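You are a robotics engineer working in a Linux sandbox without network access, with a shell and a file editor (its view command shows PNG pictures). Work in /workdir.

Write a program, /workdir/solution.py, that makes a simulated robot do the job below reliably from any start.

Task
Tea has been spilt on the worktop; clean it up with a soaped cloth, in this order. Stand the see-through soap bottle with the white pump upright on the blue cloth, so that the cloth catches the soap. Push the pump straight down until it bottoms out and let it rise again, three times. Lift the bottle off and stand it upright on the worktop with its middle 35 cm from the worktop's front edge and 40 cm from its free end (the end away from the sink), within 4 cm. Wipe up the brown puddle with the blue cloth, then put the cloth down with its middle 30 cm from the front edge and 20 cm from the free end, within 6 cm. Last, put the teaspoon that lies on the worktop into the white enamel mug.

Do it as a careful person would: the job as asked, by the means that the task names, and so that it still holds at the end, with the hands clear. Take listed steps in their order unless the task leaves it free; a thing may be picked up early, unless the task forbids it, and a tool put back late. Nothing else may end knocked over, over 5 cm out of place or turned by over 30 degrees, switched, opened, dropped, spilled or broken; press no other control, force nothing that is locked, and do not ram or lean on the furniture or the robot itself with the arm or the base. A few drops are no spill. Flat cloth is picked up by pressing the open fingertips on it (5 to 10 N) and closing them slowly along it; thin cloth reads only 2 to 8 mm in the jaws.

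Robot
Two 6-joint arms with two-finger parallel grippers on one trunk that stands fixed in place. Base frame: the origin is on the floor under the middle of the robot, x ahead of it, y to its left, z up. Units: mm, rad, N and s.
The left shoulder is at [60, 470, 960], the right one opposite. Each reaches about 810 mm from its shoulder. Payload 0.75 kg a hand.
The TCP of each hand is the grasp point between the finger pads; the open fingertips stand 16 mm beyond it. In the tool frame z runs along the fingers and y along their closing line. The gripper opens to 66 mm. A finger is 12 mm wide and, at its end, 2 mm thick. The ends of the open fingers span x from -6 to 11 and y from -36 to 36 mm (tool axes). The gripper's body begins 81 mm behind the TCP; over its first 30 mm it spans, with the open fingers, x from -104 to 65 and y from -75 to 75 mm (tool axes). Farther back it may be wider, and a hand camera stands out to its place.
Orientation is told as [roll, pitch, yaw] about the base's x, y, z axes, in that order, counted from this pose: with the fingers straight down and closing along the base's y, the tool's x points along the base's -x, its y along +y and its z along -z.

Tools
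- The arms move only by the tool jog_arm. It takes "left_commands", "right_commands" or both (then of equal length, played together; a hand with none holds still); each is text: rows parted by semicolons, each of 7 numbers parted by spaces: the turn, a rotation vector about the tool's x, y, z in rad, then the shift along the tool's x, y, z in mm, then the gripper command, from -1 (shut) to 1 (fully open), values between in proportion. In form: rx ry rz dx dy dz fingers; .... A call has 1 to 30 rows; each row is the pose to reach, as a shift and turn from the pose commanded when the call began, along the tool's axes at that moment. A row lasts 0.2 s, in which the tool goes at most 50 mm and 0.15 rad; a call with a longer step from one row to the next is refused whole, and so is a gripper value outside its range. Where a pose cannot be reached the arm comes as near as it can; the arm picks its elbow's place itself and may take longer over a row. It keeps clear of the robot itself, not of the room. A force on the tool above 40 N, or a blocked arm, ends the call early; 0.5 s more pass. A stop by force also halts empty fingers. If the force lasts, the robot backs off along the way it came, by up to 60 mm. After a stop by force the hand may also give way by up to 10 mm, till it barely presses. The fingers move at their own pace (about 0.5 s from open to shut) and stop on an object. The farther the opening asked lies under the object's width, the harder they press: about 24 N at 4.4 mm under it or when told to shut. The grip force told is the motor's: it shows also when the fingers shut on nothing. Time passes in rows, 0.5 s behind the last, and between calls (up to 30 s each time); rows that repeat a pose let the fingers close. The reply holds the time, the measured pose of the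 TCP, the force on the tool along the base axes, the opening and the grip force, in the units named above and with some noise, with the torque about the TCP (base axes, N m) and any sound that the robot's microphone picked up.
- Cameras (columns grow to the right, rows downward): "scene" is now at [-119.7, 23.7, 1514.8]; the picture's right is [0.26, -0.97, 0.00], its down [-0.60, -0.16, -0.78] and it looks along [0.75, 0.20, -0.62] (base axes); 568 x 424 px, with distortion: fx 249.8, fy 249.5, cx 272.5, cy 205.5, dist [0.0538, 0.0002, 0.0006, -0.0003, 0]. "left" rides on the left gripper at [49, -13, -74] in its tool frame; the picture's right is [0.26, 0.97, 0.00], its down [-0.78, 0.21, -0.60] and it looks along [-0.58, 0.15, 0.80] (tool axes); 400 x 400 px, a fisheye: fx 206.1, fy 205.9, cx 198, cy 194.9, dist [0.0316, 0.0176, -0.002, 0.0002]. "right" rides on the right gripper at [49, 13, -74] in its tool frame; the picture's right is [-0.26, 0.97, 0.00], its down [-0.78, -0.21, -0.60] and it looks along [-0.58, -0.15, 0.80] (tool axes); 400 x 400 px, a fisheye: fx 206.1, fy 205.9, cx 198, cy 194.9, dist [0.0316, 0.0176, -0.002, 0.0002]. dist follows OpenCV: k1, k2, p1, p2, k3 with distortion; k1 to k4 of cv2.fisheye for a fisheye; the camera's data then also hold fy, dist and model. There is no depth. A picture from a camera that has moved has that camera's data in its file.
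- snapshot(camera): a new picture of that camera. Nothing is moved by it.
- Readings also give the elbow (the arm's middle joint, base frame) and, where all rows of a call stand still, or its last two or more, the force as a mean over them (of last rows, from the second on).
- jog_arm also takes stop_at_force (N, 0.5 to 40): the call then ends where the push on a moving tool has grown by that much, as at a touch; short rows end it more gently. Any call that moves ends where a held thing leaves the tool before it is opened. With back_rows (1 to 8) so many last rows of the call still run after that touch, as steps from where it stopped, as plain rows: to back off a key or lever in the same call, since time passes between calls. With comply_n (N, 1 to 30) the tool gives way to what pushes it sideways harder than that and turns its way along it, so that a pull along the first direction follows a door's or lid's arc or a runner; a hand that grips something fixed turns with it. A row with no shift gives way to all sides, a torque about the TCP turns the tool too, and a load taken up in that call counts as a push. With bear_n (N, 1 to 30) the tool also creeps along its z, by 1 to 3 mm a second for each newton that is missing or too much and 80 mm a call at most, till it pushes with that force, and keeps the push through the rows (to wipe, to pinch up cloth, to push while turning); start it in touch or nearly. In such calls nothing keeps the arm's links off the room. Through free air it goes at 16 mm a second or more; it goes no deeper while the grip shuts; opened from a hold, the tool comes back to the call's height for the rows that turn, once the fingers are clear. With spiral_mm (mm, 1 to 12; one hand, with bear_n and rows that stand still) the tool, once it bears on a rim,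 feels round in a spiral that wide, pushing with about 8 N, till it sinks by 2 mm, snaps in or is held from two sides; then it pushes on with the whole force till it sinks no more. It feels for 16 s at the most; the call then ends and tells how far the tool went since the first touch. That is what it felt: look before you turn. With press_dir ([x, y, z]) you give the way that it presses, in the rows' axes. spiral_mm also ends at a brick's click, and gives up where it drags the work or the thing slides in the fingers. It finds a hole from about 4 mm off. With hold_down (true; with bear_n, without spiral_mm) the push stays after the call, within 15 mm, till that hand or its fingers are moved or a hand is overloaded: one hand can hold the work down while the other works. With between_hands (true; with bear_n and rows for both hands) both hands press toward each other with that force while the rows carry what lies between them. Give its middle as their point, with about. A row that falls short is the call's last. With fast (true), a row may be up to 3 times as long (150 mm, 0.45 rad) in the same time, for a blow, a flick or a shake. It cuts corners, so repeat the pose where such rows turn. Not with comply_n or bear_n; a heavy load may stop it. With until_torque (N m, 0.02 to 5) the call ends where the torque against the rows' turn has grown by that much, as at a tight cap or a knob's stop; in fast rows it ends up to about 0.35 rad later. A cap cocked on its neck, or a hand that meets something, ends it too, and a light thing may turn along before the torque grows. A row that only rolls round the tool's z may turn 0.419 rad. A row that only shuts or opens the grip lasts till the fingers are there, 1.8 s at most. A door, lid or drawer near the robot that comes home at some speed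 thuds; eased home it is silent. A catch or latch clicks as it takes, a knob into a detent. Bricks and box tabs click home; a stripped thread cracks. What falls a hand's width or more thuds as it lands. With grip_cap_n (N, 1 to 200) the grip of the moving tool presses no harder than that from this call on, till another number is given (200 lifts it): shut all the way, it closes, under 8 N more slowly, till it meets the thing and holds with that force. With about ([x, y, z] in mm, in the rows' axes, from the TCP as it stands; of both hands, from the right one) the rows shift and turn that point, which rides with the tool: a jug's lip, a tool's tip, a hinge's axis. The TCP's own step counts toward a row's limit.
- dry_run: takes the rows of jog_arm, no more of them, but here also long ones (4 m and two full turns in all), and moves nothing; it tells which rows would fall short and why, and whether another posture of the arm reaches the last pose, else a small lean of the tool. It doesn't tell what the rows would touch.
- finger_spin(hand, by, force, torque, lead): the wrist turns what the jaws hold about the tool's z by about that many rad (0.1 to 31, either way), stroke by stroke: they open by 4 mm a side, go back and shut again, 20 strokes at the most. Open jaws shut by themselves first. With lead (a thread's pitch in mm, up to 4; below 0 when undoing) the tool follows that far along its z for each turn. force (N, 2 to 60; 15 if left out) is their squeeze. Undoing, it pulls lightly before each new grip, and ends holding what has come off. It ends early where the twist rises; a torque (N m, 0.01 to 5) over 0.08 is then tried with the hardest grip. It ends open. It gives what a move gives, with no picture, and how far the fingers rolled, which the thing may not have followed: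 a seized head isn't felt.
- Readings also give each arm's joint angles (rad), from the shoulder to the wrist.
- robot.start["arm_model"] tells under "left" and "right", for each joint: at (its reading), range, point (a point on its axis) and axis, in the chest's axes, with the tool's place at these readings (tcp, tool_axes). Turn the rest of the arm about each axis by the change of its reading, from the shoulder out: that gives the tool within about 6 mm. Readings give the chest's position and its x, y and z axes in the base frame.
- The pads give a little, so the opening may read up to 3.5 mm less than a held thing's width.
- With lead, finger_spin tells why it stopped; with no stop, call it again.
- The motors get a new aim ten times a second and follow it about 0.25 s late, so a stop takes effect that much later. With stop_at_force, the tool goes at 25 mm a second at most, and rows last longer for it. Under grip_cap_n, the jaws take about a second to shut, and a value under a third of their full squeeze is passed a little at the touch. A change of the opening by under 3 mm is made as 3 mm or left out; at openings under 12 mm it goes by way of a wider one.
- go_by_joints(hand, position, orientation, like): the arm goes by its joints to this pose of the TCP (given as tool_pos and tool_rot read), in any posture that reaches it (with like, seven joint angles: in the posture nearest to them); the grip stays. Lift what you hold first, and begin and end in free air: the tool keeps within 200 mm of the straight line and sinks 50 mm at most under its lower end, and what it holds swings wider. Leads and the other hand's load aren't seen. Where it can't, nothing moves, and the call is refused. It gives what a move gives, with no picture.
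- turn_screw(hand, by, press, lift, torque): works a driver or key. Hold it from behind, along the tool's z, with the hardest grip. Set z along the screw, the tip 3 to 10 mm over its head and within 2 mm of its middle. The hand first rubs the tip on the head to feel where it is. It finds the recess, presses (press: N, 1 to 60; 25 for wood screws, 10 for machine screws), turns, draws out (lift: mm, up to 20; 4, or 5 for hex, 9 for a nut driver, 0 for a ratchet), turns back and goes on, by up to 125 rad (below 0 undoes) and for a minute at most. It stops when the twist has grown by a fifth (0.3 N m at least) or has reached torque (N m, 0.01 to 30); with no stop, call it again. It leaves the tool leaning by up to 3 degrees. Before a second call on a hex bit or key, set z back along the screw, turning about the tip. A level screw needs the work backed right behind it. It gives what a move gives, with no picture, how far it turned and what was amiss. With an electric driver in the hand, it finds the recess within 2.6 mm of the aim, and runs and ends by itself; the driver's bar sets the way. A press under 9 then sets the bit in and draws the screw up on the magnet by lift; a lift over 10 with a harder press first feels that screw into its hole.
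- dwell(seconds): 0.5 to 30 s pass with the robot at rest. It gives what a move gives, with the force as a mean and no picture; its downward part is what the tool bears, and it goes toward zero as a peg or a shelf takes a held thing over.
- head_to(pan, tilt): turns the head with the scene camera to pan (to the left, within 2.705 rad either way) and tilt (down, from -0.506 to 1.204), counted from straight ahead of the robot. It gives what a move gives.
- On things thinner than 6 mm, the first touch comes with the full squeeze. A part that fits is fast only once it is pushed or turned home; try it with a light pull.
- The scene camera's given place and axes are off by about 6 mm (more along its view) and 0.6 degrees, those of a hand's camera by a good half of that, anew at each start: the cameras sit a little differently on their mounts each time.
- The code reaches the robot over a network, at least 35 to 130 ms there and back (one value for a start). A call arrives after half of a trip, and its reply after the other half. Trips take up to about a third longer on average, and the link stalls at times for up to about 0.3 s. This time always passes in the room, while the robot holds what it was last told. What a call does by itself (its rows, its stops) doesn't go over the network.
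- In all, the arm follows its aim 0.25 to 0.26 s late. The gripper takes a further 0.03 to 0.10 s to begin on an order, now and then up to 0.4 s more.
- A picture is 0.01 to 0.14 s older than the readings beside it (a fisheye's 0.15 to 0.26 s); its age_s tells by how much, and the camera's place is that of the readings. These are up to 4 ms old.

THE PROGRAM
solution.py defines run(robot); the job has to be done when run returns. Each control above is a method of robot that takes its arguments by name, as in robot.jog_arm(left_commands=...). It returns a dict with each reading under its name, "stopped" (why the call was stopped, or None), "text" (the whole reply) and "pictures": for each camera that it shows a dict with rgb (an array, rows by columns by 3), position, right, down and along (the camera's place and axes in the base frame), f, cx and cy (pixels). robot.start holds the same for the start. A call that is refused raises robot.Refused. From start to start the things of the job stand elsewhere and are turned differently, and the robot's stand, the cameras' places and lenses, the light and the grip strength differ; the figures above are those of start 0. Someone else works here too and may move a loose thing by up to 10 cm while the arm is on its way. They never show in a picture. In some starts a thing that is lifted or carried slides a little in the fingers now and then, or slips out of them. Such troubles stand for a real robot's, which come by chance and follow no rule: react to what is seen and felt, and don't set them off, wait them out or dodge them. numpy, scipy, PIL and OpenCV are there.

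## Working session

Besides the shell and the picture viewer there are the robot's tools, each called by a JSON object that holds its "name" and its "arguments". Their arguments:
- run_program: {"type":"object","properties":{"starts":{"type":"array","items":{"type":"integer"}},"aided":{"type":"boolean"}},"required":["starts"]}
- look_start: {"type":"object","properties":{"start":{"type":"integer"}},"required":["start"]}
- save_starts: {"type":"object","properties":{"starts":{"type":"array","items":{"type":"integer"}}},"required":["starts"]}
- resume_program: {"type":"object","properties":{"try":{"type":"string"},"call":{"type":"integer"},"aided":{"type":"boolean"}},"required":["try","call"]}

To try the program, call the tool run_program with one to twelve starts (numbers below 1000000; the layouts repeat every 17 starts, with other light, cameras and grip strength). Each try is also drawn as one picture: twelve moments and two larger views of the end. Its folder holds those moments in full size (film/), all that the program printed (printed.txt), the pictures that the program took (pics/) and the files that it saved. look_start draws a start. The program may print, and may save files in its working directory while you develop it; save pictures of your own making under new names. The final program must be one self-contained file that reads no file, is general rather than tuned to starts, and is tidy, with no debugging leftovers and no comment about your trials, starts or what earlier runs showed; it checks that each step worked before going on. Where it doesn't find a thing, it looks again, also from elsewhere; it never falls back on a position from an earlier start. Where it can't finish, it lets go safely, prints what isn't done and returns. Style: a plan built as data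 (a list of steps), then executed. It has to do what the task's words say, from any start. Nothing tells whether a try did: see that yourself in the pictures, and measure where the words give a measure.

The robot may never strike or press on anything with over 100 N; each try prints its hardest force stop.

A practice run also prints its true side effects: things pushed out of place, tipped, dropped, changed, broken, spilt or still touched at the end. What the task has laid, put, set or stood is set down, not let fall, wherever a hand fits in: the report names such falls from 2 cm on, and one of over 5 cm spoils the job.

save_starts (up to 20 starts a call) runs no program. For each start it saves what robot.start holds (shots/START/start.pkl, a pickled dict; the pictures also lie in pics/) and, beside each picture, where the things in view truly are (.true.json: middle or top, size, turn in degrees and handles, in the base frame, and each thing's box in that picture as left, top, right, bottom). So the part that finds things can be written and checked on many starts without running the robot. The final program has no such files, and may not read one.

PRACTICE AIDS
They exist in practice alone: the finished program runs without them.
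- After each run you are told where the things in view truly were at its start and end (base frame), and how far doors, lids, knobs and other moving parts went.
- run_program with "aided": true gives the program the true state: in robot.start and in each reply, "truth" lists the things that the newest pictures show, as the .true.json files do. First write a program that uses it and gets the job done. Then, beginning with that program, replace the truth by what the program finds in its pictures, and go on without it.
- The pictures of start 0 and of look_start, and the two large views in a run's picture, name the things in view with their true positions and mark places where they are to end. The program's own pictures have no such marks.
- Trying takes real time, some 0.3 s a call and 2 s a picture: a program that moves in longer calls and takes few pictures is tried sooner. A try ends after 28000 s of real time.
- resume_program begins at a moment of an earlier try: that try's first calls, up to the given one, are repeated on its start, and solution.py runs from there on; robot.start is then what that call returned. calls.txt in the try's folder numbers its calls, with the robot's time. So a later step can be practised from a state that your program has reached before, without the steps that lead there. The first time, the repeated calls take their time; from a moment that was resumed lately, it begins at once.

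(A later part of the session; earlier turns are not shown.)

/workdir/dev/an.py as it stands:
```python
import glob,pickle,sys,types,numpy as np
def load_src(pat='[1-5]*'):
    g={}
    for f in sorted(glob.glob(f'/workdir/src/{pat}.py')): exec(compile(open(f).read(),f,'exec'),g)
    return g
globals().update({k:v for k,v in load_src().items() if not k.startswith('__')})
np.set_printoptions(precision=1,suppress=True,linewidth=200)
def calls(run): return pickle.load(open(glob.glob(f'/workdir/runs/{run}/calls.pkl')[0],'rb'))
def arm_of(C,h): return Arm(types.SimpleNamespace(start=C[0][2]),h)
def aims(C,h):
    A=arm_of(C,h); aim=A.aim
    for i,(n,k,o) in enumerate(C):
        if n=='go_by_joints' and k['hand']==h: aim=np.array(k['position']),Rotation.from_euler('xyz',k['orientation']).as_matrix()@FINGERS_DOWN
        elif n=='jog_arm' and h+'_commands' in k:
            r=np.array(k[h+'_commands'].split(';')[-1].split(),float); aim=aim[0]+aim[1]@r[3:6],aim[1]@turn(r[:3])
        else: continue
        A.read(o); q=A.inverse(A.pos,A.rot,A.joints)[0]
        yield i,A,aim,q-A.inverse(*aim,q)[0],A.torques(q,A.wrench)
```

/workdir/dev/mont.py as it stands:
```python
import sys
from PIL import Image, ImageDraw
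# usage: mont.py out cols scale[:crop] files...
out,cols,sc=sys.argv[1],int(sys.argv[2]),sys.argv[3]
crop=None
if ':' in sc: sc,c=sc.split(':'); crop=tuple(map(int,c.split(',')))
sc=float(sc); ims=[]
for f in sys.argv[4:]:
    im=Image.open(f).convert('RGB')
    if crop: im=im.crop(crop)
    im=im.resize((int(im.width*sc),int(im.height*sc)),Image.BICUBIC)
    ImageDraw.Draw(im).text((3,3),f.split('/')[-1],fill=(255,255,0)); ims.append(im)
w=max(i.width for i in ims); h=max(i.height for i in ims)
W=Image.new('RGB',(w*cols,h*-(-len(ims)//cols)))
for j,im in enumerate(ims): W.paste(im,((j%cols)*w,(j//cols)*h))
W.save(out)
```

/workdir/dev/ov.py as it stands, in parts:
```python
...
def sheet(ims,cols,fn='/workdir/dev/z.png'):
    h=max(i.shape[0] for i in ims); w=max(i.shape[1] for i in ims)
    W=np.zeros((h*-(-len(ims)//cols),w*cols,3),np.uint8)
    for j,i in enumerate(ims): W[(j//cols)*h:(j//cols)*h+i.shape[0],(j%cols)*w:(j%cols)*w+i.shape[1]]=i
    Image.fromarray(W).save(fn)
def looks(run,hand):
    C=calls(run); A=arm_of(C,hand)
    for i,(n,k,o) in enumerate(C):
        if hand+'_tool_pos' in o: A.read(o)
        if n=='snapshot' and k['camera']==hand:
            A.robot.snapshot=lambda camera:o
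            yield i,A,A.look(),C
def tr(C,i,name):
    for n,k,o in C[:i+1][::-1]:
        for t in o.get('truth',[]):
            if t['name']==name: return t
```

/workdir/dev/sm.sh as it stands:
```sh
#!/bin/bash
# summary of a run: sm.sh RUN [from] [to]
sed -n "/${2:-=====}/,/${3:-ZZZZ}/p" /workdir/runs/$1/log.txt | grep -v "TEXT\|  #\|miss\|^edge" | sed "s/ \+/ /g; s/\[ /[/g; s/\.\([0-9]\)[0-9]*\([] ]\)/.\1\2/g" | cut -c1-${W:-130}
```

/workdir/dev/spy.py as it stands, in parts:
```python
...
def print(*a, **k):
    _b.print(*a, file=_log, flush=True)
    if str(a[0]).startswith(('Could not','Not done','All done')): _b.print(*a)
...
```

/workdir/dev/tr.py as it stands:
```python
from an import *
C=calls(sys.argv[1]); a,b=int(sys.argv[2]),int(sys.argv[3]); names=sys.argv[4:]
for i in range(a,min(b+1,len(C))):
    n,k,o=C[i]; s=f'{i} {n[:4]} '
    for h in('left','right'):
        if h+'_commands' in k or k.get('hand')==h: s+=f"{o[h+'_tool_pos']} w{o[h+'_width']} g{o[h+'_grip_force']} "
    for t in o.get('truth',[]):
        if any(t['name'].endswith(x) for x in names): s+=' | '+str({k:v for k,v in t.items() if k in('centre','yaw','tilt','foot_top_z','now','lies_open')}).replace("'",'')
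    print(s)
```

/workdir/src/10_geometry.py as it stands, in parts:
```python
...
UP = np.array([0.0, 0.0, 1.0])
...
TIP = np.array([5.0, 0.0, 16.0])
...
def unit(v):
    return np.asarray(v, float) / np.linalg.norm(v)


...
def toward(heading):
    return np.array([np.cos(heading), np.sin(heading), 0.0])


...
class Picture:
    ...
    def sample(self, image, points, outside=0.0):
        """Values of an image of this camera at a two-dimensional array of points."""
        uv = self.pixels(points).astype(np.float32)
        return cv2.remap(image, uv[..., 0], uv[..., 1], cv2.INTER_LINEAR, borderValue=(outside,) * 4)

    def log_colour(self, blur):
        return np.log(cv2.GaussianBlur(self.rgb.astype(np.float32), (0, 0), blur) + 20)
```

View /workdir/dev/z.png

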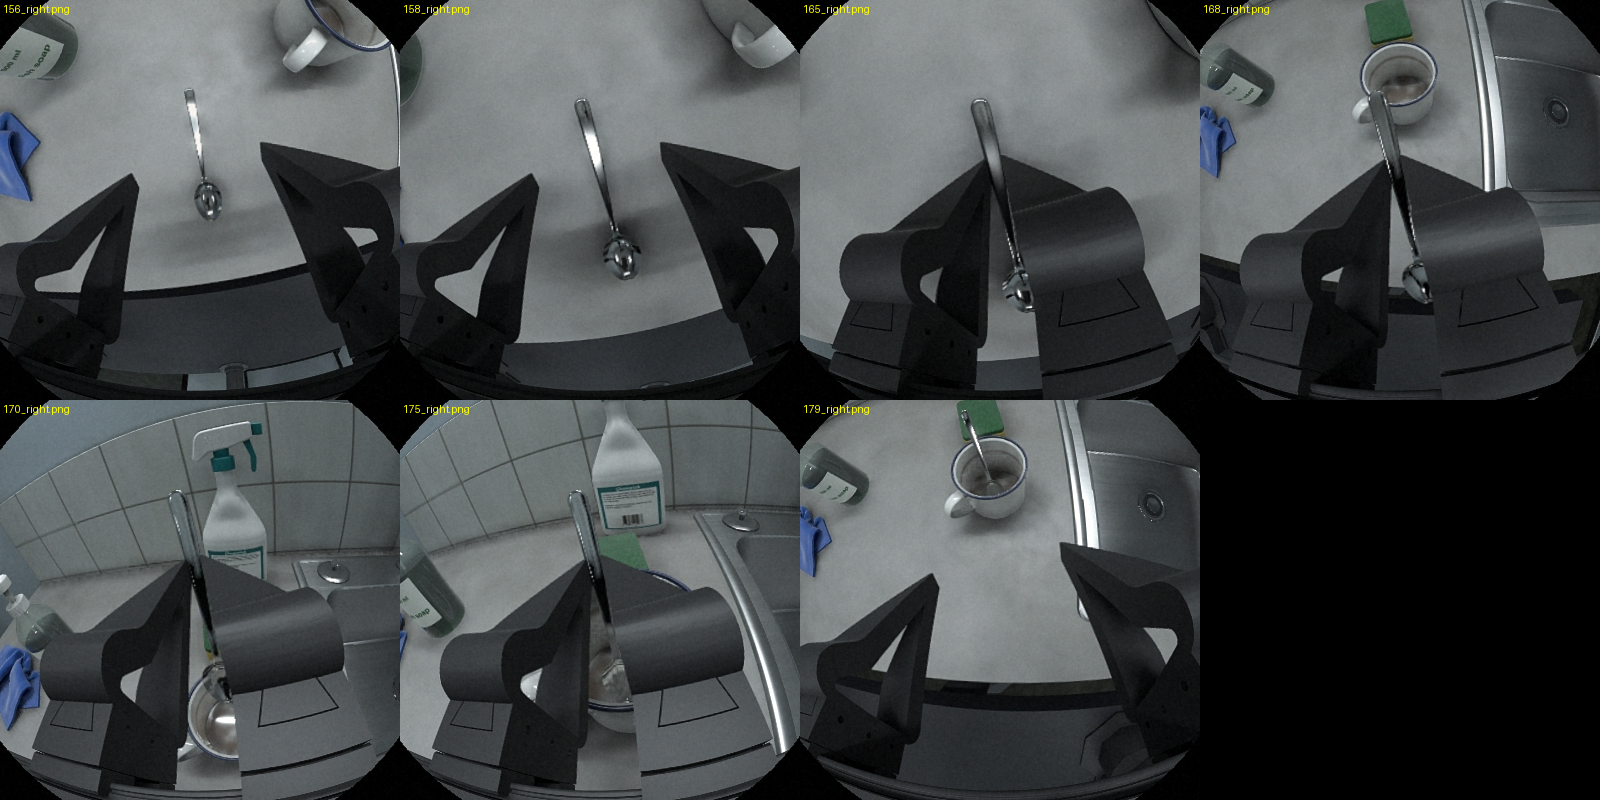

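{"name": "run_program", "arguments": {"starts": [0,2,3,4,5,7,11,13], "aided": true}}

```text
start 0: the program ran to its end; ended at 320 s after 173 calls; force stops 0; side effects: none; picture: runs/013_start0/film.png
truly, at the start (base frame, mm): soap pump bottle middle [450.0, 20.0, 991.0], turned 90.0 degrees; microfibre cloth middle [446.0, 241.0, 913.0], its own corners [[589.0, 115.0, 913.0], [575.0, 374.0, 913.0], [312.0, 363.0, 913.0], [327.0, 104.0, 914.0]], 100% lying open; soap pump middle [441.0, 20.0, 1104.0], slid to -0.0 (shut 0.0, open 13.0); left sink unit worktop top [588.0, 93.0, 910.0], turned -90.0 degrees; teaspoon middle [398.0, -171.0, 917.0], turned 123.0 degrees; enamel mug middle [631.0, -70.0, 950.0], turned 7.0 degrees
truly, at the end (base frame, mm): soap pump bottle middle [635.0, 47.0, 991.0], turned 117.0 degrees; microfibre cloth middle [582.0, 259.0, 923.0], its own corners [[550.0, 136.0, 913.0], [595.0, 350.0, 913.0], [497.0, 352.0, 913.0], [501.0, 186.0, 914.0]], 40% lying open; soap pump middle [626.0, 43.0, 1104.0], slid to -0.0 (shut 0.0, open 13.0); left sink unit worktop top [588.0, 93.0, 910.0], turned -90.0 degrees; teaspoon middle [651.0, -69.0, 980.0], turned -164.0 degrees; enamel mug middle [631.0, -70.0, 950.0], turned 7.0 degrees
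truly, parts that move: soap pump slides from 0 (shut) to 13 (open) mm: -0 at the start, -0 to 13 on the way, -0 at the end; glass cleaner trigger turns from 0 (shut) to 20 (open) degrees: -0 at the start, -0 to -0 on the way, -0 at the end; sink unit cupboard door turns from 0 (shut) to 94 (open) degrees: 0 at the start, 0 to 0 on the way, 0 at the end; tap spout turns from 0 (shut) to 60 (open) degrees: 0 at the start, 0 to 0 on the way, 0 at the end
All done.

start 2: the program ran to its end; ended at 312 s after 161 calls; force stops 0; side effects: none; picture: runs/013_start2/film.png
truly, at the start (base frame, mm): soap pump bottle middle [450.0, 20.0, 991.0], turned 90.0 degrees; microfibre cloth middle [446.0, 241.0, 913.0], its own corners [[589.0, 115.0, 913.0], [575.0, 374.0, 913.0], [312.0, 363.0, 913.0], [327.0, 104.0, 914.0]], 100% lying open; soap pump middle [441.0, 20.0, 1104.0], slid to -0.0 (shut 0.0, open 13.0); left sink unit worktop top [588.0, 93.0, 910.0], turned -90.0 degrees; teaspoon middle [347.0, -149.0, 917.0], turned 4.0 degrees; enamel mug middle [549.0, -175.0, 950.0], turned -106.0 degrees
truly, at the end (base frame, mm): soap pump bottle middle [632.0, 70.0, 991.0], turned 111.0 degrees; microfibre cloth middle [579.0, 262.0, 923.0], its own corners [[519.0, 166.0, 913.0], [603.0, 327.0, 913.0], [481.0, 350.0, 913.0], [494.0, 193.0, 918.0]], 42% lying open; soap pump middle [623.0, 67.0, 1104.0], slid to -0.0 (shut 0.0, open 13.0); left sink unit worktop top [588.0, 93.0, 910.0], turned -90.0 degrees; teaspoon middle [581.0, -159.0, 974.0], turned 179.0 degrees; enamel mug middle [549.0, -175.0, 950.0], turned -106.0 degrees
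truly, parts that move: soap pump slides from 0 (shut) to 13 (open) mm: -0 at the start, -0 to 13 on the way, -0 at the end; glass cleaner trigger turns from 0 (shut) to 20 (open) degrees: -0 at the start, -0 to -0 on the way, -0 at the end; sink unit cupboard door turns from 0 (shut) to 94 (open) degrees: 0 at the start, 0 to 0 on the way, 0 at the end; tap spout turns from 0 (shut) to 60 (open) degrees: 0 at the start, 0 to 0 on the way, 0 at the end
All done.

start 3: the program ran to its end; ended at 324 s after 167 calls; force stops 0; side effects: none; picture: runs/013_start3/film.png
truly, at the start (base frame, mm): soap pump bottle middle [450.0, 120.0, 991.0], turned 90.0 degrees; microfibre cloth middle [446.0, 341.0, 913.0], its own corners [[589.0, 215.0, 913.0], [575.0, 474.0, 913.0], [312.0, 463.0, 913.0], [327.0, 204.0, 914.0]], 100% lying open; soap pump middle [441.0, 120.0, 1104.0], slid to -0.0 (shut 0.0, open 13.0); left sink unit worktop top [588.0, 193.0, 910.0], turned -90.0 degrees; teaspoon middle [387.0, -5.0, 917.0], turned -18.0 degrees; enamel mug middle [560.0, -33.0, 950.0], turned 133.0 degrees; soap pump collar middle [450.0, 120.0, 997.0], turned 90.0 degrees; tap spout middle [750.0, -480.0, 1182.0], turned to 0.0 degrees (shut 0.0, open 60.0)
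truly, at the end (base frame, mm): soap pump bottle middle [612.0, 168.0, 991.0], turned 125.0 degrees; microfibre cloth middle [566.0, 365.0, 922.0], its own corners [[547.0, 235.0, 913.0], [593.0, 471.0, 913.0], [465.0, 424.0, 913.0], [478.0, 276.0, 914.0]], 41% lying open; soap pump middle [604.0, 163.0, 1104.0], slid to -0.0 (shut 0.0, open 13.0); left sink unit worktop top [588.0, 193.0, 910.0], turned -90.0 degrees; teaspoon middle [590.0, -40.0, 969.0], turned -159.0 degrees; enamel mug middle [560.0, -33.0, 950.0], turned 133.0 degrees
truly, parts that move: soap pump slides from 0 (shut) to 13 (open) mm: -0 at the start, -0 to 13 on the way, -0 at the end; tap spout turns from 0 (shut) to 60 (open) degrees: 0 at the start, 0 to 0 on the way, 0 at the end; glass cleaner trigger turns from 0 (shut) to 20 (open) degrees: -0 at the start, -0 to -0 on the way, -0 at the end; sink unit cupboard door turns from 0 (shut) to 94 (open) degrees: 0 at the start, 0 to 0 on the way, 0 at the end
All done.

start 4: the program ran to its end; ended at 306 s after 162 calls; force stops 0; side effects: none; picture: runs/013_start4/film.png
truly, at the start (base frame, mm): soap pump bottle middle [450.0, 20.0, 991.0], turned 90.0 degrees; microfibre cloth middle [446.0, 241.0, 913.0], its own corners [[589.0, 115.0, 913.0], [575.0, 374.0, 913.0], [312.0, 363.0, 913.0], [327.0, 104.0, 914.0]], 100% lying open; soap pump middle [441.0, 20.0, 1104.0], slid to -0.0 (shut 0.0, open 13.0); left sink unit worktop top [588.0, 93.0, 910.0], turned -90.0 degrees; teaspoon middle [357.0, -6.0, 917.0], turned -78.0 degrees; enamel mug middle [532.0, -116.0, 950.0], turned 108.0 degrees
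truly, at the end (base frame, mm): soap pump bottle middle [627.0, 66.0, 991.0], turned 115.0 degrees; microfibre cloth middle [571.0, 255.0, 924.0], its own corners [[572.0, 131.0, 913.0], [612.0, 310.0, 912.0], [534.0, 398.0, 913.0], [477.0, 172.0, 916.0]], 39% lying open; soap pump middle [618.0, 63.0, 1104.0], slid to -0.0 (shut 0.0, open 13.0); left sink unit worktop top [588.0, 93.0, 910.0], turned -90.0 degrees; teaspoon middle [555.0, -136.0, 965.0], turned -92.0 degrees; enamel mug middle [547.0, -135.0, 950.0], turned 116.0 degrees
truly, parts that move: soap pump slides from 0 (shut) to 13 (open) mm: -0 at the start, -0 to 13 on the way, -0 at the end; glass cleaner trigger turns from 0 (shut) to 20 (open) degrees: -0 at the start, -0 to -0 on the way, -0 at the end; sink unit cupboard door turns from 0 (shut) to 94 (open) degrees: 0 at the start, 0 to 0 on the way, 0 at the end; tap spout turns from 0 (shut) to 60 (open) degrees: 0 at the start, 0 to 0 on the way, 0 at the end
All done.

start 5: the program ran to its end; ended at 309 s after 163 calls; force stops 0; side effects: none; picture: runs/013_start5/film.png
truly, at the start (base frame, mm): soap pump bottle middle [450.0, 20.0, 991.0], turned 90.0 degrees; microfibre cloth middle [446.0, 241.0, 913.0], its own corners [[589.0, 115.0, 913.0], [575.0, 374.0, 913.0], [312.0, 363.0, 913.0], [327.0, 104.0, 914.0]], 100% lying open; soap pump middle [441.0, 20.0, 1104.0], slid to -0.0 (shut 0.0, open 13.0); left sink unit worktop top [588.0, 93.0, 910.0], turned -90.0 degrees; teaspoon middle [320.0, -161.0, 917.0], turned 59.0 degrees; enamel mug middle [559.0, -152.0, 950.0], turned 162.0 degrees
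truly, at the end (base frame, mm): soap pump bottle middle [621.0, 69.0, 991.0], turned 108.0 degrees; microfibre cloth middle [564.0, 245.0, 924.0], its own corners [[574.0, 141.0, 913.0], [592.0, 351.0, 913.0], [471.0, 331.0, 913.0], [500.0, 149.0, 918.0]], 39% lying open; soap pump middle [612.0, 66.0, 1104.0], slid to -0.0 (shut 0.0, open 13.0); left sink unit worktop top [588.0, 93.0, 910.0], turned -90.0 degrees; teaspoon middle [598.0, -152.0, 970.0], turned -175.0 degrees; enamel mug middle [561.0, -151.0, 950.0], turned 162.0 degrees
truly, parts that move: soap pump slides from 0 (shut) to 13 (open) mm: -0 at the start, -0 to 13 on the way, -0 at the end; glass cleaner trigger turns from 0 (shut) to 20 (open) degrees: -0 at the start, -0 to -0 on the way, -0 at the end; sink unit cupboard door turns from 0 (shut) to 94 (open) degrees: 0 at the start, 0 to 0 on the way, 0 at the end; tap spout turns from 0 (shut) to 60 (open) degrees: 0 at the start, 0 to 0 on the way, 0 at the end
All done.

start 7: the program ran to its end; ended at 392 s after 196 calls; force stops 0; side effects: none; picture: runs/013_start7/film.png
truly, at the start (base frame, mm): soap pump bottle middle [450.0, 70.0, 991.0], turned 90.0 degrees; microfibre cloth middle [446.0, 291.0, 913.0], its own corners [[589.0, 165.0, 913.0], [575.0, 424.0, 913.0], [312.0, 413.0, 913.0], [327.0, 154.0, 914.0]], 100% lying open; soap pump middle [441.0, 70.0, 1104.0], slid to -0.0 (shut 0.0, open 13.0); left sink unit worktop top [588.0, 143.0, 910.0], turned -90.0 degrees; teaspoon middle [392.0, -94.0, 917.0], turned -102.0 degrees; enamel mug middle [543.0, -72.0, 950.0], turned 39.0 degrees; soap pump collar middle [450.0, 70.0, 997.0], turned 90.0 degrees
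truly, at the end (base frame, mm): soap pump bottle middle [634.0, 110.0, 991.0], turned 117.0 degrees; microfibre cloth middle [585.0, 297.0, 923.0], its own corners [[570.0, 192.0, 913.0], [561.0, 397.0, 913.0], [480.0, 365.0, 913.0], [509.0, 210.0, 917.0]], 38% lying open; soap pump middle [625.0, 106.0, 1104.0], slid to -0.0 (shut 0.0, open 13.0); left sink unit worktop top [588.0, 143.0, 910.0], turned -90.0 degrees; teaspoon middle [547.0, -74.0, 969.0], turned 175.0 degrees; enamel mug middle [543.0, -72.0, 950.0], turned 39.0 degrees
truly, parts that move: soap pump slides from 0 (shut) to 13 (open) mm: -0 at the start, -0 to 13 on the way, -0 at the end; glass cleaner trigger turns from 0 (shut) to 20 (open) degrees: -0 at the start, -0 to -0 on the way, -0 at the end; sink unit cupboard door turns from 0 (shut) to 94 (open) degrees: 0 at the start, 0 to 0 on the way, 0 at the end; tap spout turns from 0 (shut) to 60 (open) degrees: 0 at the start, 0 to 0 on the way, 0 at the end
Could not put the spoon into the mug: the fingers did not close on the spoon's handle
Could not put the spoon into the mug: the fingers did not close on the spoon's handle
All done.

start 11: the program ran to its end; ended at 362 s after 191 calls; force stops 0; side effects: none; picture: runs/013_start11/film.png
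truly, at the start (base frame, mm): soap pump bottle middle [450.0, 20.0, 991.0], turned 90.0 degrees; microfibre cloth middle [446.0, 241.0, 913.0], its own corners [[589.0, 115.0, 913.0], [575.0, 374.0, 913.0], [312.0, 363.0, 913.0], [327.0, 104.0, 914.0]], 100% lying open; soap pump middle [441.0, 20.0, 1104.0], slid to -0.0 (shut 0.0, open 13.0); left sink unit worktop top [588.0, 93.0, 910.0], turned -90.0 degrees; teaspoon middle [371.0, -186.0, 917.0], turned -33.0 degrees; enamel mug middle [644.0, -46.0, 950.0], turned -5.0 degrees
truly, at the end (base frame, mm): soap pump bottle middle [641.0, 59.0, 991.0], turned 125.0 degrees; microfibre cloth middle [602.0, 259.0, 919.0], its own corners [[598.0, 106.0, 914.0], [600.0, 359.0, 913.0], [508.0, 386.0, 913.0], [544.0, 130.0, 915.0]], 57% lying open; soap pump middle [633.0, 54.0, 1104.0], slid to -0.0 (shut 0.0, open 13.0); left sink unit worktop top [588.0, 93.0, 910.0], turned -90.0 degrees; teaspoon middle [647.0, -1.0, 917.0], turned 166.0 degrees; enamel mug middle [637.0, -56.0, 950.0], turned -12.0 degrees
truly, parts that move: soap pump slides from 0 (shut) to 13 (open) mm: -0 at the start, -0 to 13 on the way, -0 at the end; glass cleaner trigger turns from 0 (shut) to 20 (open) degrees: -0 at the start, -0 to -0 on the way, -0 at the end; sink unit cupboard door turns from 0 (shut) to 94 (open) degrees: 0 at the start, 0 to 0 on the way, 0 at the end; tap spout turns from 0 (shut) to 60 (open) degrees: 0 at the start, 0 to 0 on the way, 0 at the end
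All done.

start 13: the program ran to its end; ended at 369 s after 190 calls; force stops 1, the hardest at 40 N; side effects: none; picture: runs/013_start13/film.png
truly, at the start (base frame, mm): soap pump bottle middle [450.0, 20.0, 991.0], turned 90.0 degrees; microfibre cloth middle [446.0, 241.0, 913.0], its own corners [[589.0, 115.0, 913.0], [575.0, 374.0, 913.0], [312.0, 363.0, 913.0], [327.0, 104.0, 914.0]], 100% lying open; soap pump middle [441.0, 20.0, 1104.0], slid to -0.0 (shut 0.0, open 13.0); left sink unit worktop top [588.0, 93.0, 910.0], turned -90.0 degrees; teaspoon middle [342.0, -4.0, 917.0], turned -72.0 degrees; enamel mug middle [558.0, -120.0, 950.0], turned 44.0 degrees
truly, at the end (base frame, mm): soap pump bottle middle [615.0, 65.0, 991.0], turned 106.0 degrees; microfibre cloth middle [565.0, 248.0, 924.0], its own corners [[586.0, 154.0, 913.0], [602.0, 349.0, 913.0], [485.0, 348.0, 913.0], [506.0, 137.0, 914.0]], 40% lying open; soap pump middle [606.0, 63.0, 1104.0], slid to -0.0 (shut 0.0, open 13.0); left sink unit worktop top [588.0, 93.0, 910.0], turned -90.0 degrees; teaspoon middle [618.0, -109.0, 959.0], turned 14.0 degrees; enamel mug middle [558.0, -120.0, 950.0], turned 43.0 degrees
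truly, parts that move: soap pump slides from 0 (shut) to 13 (open) mm: -0 at the start, -0 to 13 on the way, -0 at the end; glass cleaner trigger turns from 0 (shut) to 20 (open) degrees: -0 at the start, -0 to -0 on the way, -0 at the end; sink unit cupboard door turns from 0 (shut) to 94 (open) degrees: 0 at the start, 0 to 0 on the way, 0 at the end; tap spout turns from 0 (shut) to 60 (open) degrees: 0 at the start, 0 to 0 on the way, 0 at the end
Could not stand the bottle at its place: stopped in row 4 (left hand): the force on the tool passed its limit at 40 N (the readings are from after the stop); the commanded pose is now the measured one
All done.
```

```bash
cd /workdir/runs; F=""; for s in 11 13 4 7 0; do F="$F $(ls 013_start$s/pics/*_right.png | tail -n 5 | tr '\n' ' ')"; done; python ../dev/mont.py /workdir/dev/z.png 5 0.8 $F; cd ..; for s in 0 2 3 4 5 7 11 13; do echo "$s: $(dev/sm.sh 013_start$s 'put the spoon' 'see that' | grep 'leans\|choice\|mug score' | tr '\n' ';')"; done
```

```text
0: mug score 0.5 [623.9 -67.3 989. ];leans [0.3 -0. ] 125;mug score 0.4 [626.9 -67.3 989. ];choice [15.3 68.7] 152 tip [-91.9 0. 39.1] w 7.4;
2: mug score 0.8 [546.5 -149.3 989. ];leans [0.3 -0. ] 125;mug score 0.9 [549.5 -172.3 989. ];choice [11.3 54.4] 166 tip [-94.7 0. 39.9] w 7.7;
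3: mug score 0.4 [587.4 -48.0 989. ];leans [0.3 -0. ] 125;mug score 0.7 [571.4 -55.0 989. ];choice [19.0 60.1] 161 tip [-93.9 0. 39.9] w 7.3;
4: mug score 0.5 [547.0 -130.6 989. ];leans [-0.1 -0. ] 116;mug score 0.4 [537.0 -117.6 989. ];choice [56.4 83.0] 100 tip [-92.3 0. -5.9] w 1.9;
5: mug score 0.5 [574.5 -154.2 989. ];leans [0.3 -0. ] 125;mug score 0.4 [593.5 -141.2 989. ];choice [11.6 54.4] 166 tip [-94.0 0. 39.7] w 7.4;
7: mug score 0.6 [522.1 -85.4 989. ];leans [0.3 0.3] 111;mug score 0.6 [522.1 -85.4 989. ];leans [0.3 0.3] 111;mug score 0.6 [522.1 -85.4 989. ];leans [0.3 0.3] 111;mug score 0.9 [524.1 -85.4 989. ];choice [19.6 54.4] 166 tip [-91.6 0. 40.0] w 1.5;
11: mug score 0.6 [626.9 -50.8 989. ];leans [0.3 -0. ] 125;mug score 0.5 [639.9 -34.8 989. ];choice [56.8 77.3] 153 tip [-96.9 0. 40.4] w 7.0;
13: mug score 0.3 [553.4 -121.0 989. ];leans [-0.1 -0. ] 116;mug score 0.9 [539.4 -130.0 989. ];choice [15.3 51.5] 87 tip [-96.8 0. -1.1] w 8.2;
```

View /workdir/dev/z.png

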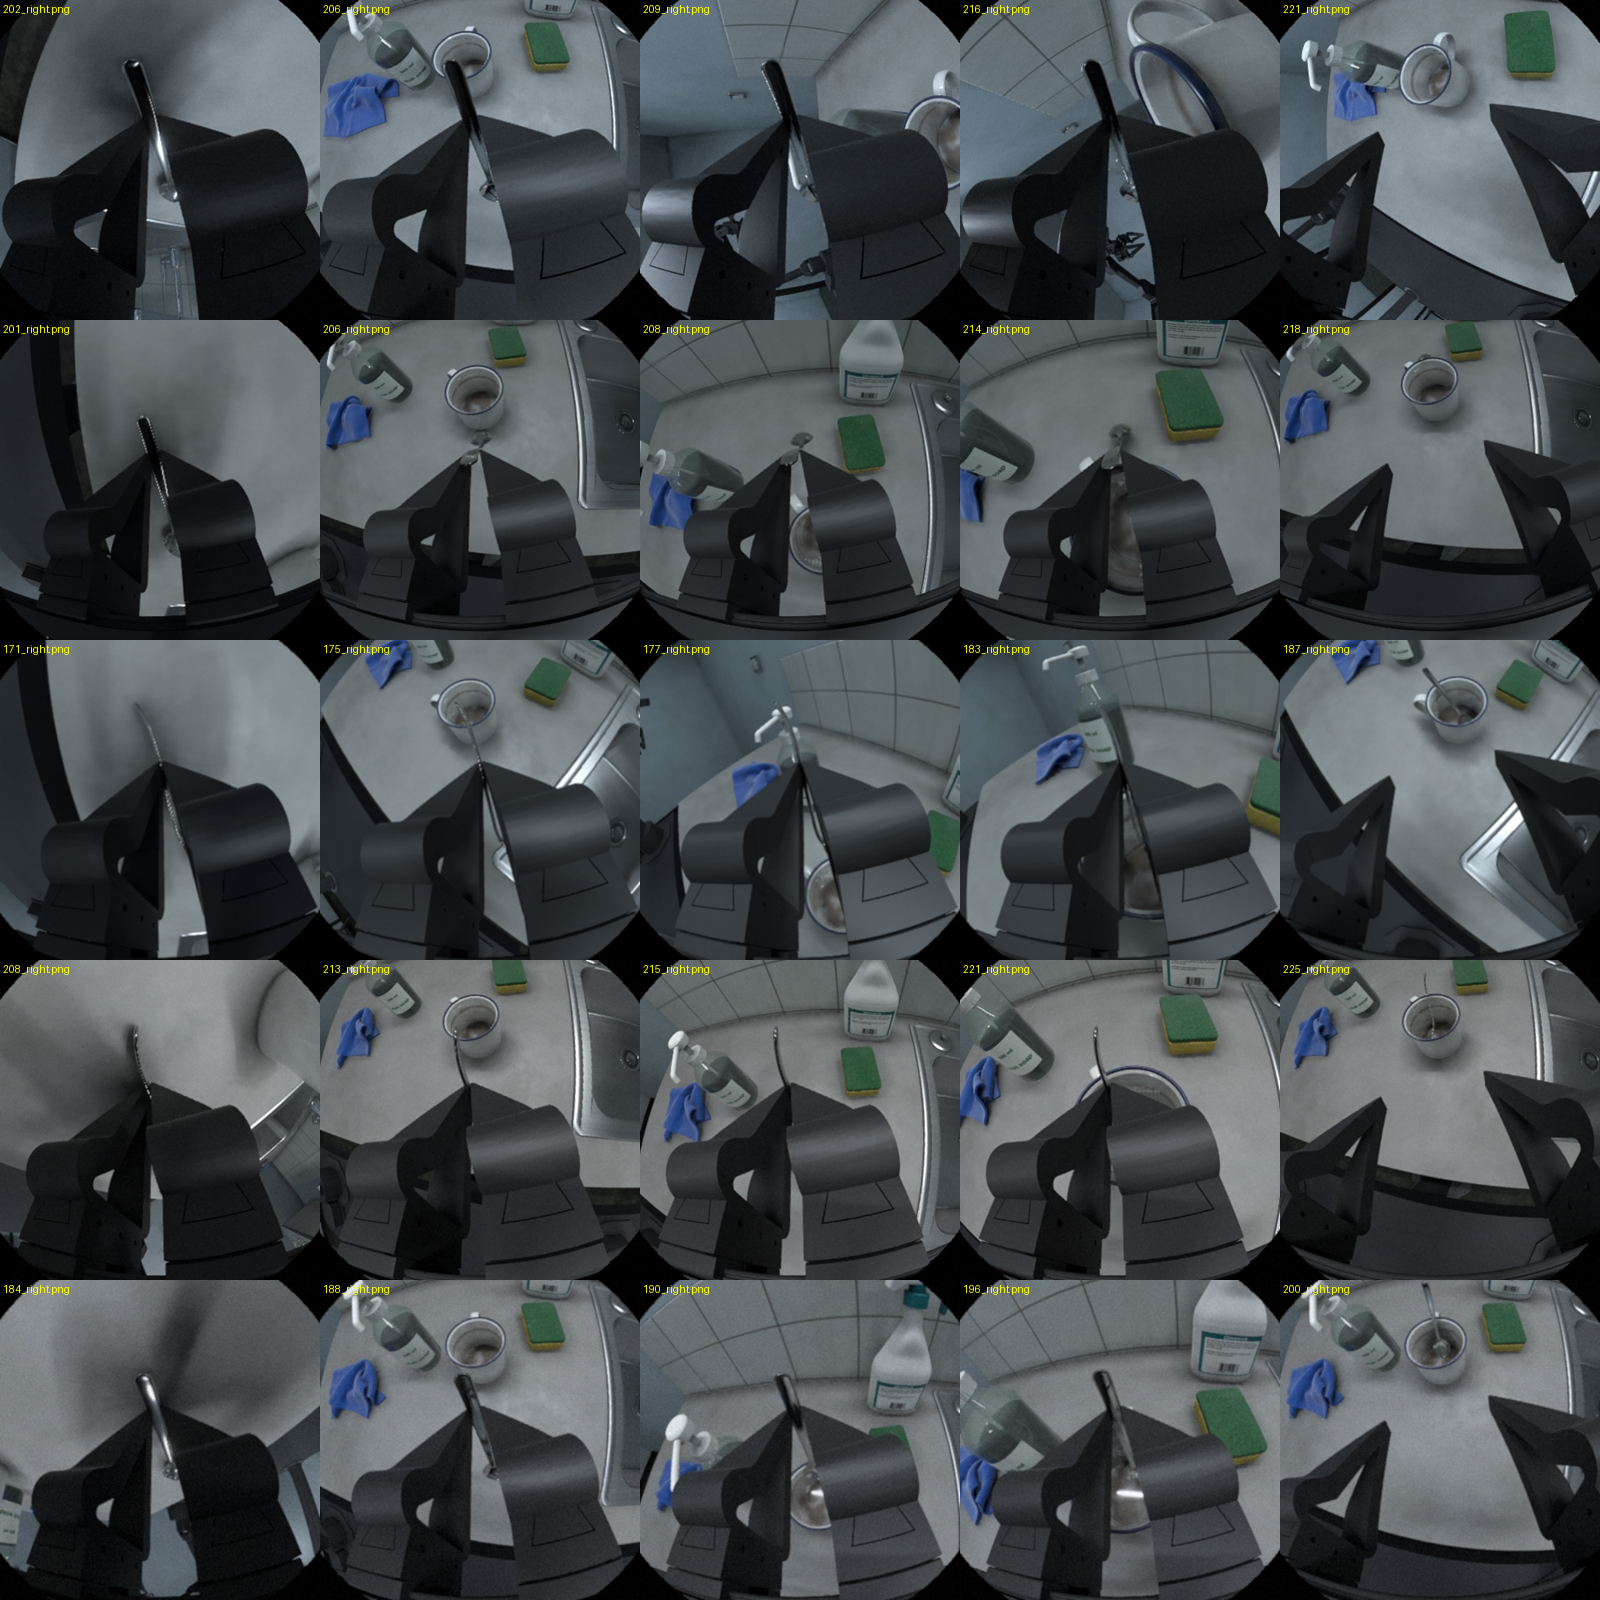

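```bash
cd /workdir/dev && python tr.py 013_start13 168 186 teaspoon | sed 's/foot_top_z/f/; s/centre//g; s/\.0//g' | cut -c1-150 | sed -n '1,9p'; cat > t22.py <<'E'
from ov import *
import io,contextlib
def strip(P,pos,rot,way):
    u,v=np.meshgrid(np.arange(20,35,.5),np.arange(-10,10,.4),indexing='ij')
    pts=pos+(TIP-6*UP-u[...,None]*way+v[...,None]*[0,1,0])@rot.T
    img=P.sample(P.log_colour(0.8).mean(-1),pts)
    du,dv=np.gradient(img,.5,.4)
    s=np.maximum(abs(dv)-abs(du),0); s=s/(s+.1)
    return img,ndimage.gaussian_filter1d(s.mean(0),1)
ims=[]
for run in sys.argv[1:]:
  with contextlib.redirect_stdout(io.StringIO()): L=[(i,A.pos.copy(),A.rot.copy(),A.width,P,C) for i,A,P,C in looks(run,'right')]
  ref=None; out=[]; row=[]
  for i,pos,rot,w,P,C in L:
    if w>12 or w<.5: continue
    if pos[2]<940:
        t=tr(C,i,'teaspoon'); way=unit(toward(np.radians(t['yaw']))@rot*[1,0,1]); way=way*-np.sign(way[0]); img,ref=strip(P,pos,rot,way); out.append(f'| w{w} ref {ref.max():.2f}'); row=[]
    else:
        img,s=strip(P,pos,rot,way); wt=np.maximum(ref-.5*ref.max(),0)
        out.append(f'{(wt@s)/(wt@ref):.2f}')
    row.append(cv2.resize(np.uint8(np.clip((np.exp(img[::-1])-20)*1.4,0,255)),None,fx=2,fy=2))
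  print(run,*out); ims.append(np.dstack([np.vstack(row)]*3))
sheet(ims,10)
E
python t22.py 012_start1 013_start{0,2,3,4,5,7,11,13}
```

```text
168 jog_ [330, 31.2, 926.3] w8.1 g6.6  | {: [341, -4, 917], yaw: -73, tilt: 0, f: [910, 924]}
169 snap  | {: [341, -4, 917], yaw: -73, tilt: 0, f: [910, 924]}
170 jog_ [306.7, -8.7, 1035.3] w8.1 g6.8  | {: [317, -43, 1009], yaw: -73, tilt: 21, f: [977, 1042]}
171 jog_ [384.1, -89.2, 1075.3] w8.2 g6.5  | {: [408, -76, 1025], yaw: 41, tilt: 62, f: [959, 1090]}
172 jog_ [411.9, -161.5, 1102.4] w8.2 g7.3  | {: [444, -155, 1054], yaw: 15, tilt: 116, f: [988, 1121]}
173 snap  | {: [444, -155, 1054], yaw: 15, tilt: 116, f: [988, 1121]}
174 jog_ [598.5, -114.9, 1096.3] w8.2 g6.6  | {: [637, -105, 1054], yaw: 15, tilt: 126, f: [993, 1115]}
175 snap  | {: [637, -105, 1054], yaw: 15, tilt: 126, f: [993, 1115]}
176 snap  | {: [637, -105, 1054], yaw: 15, tilt: 126, f: [993, 1115]}
012_start1 | w7.0 ref 0.54 0.80 0.89 0.75
013_start0 | w7.4 ref 0.46 0.88 0.94 1.13
013_start2 | w7.7 ref 0.63 0.59 0.84 0.77
013_start3 | w7.3 ref 0.81 1.03 1.02 1.09
013_start4 | w1.9 ref 0.43 0.59 0.65 1.05
013_start5 | w7.4 ref 0.81 0.79 0.62 0.64
013_start7 | w1.5 ref 0.52 0.62 0.61 0.65
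013_start11 | w7.0 ref 0.85 0.98 1.07 1.05
013_start13 | w8.1 ref 0.31 0.74 0.09 0.05
```

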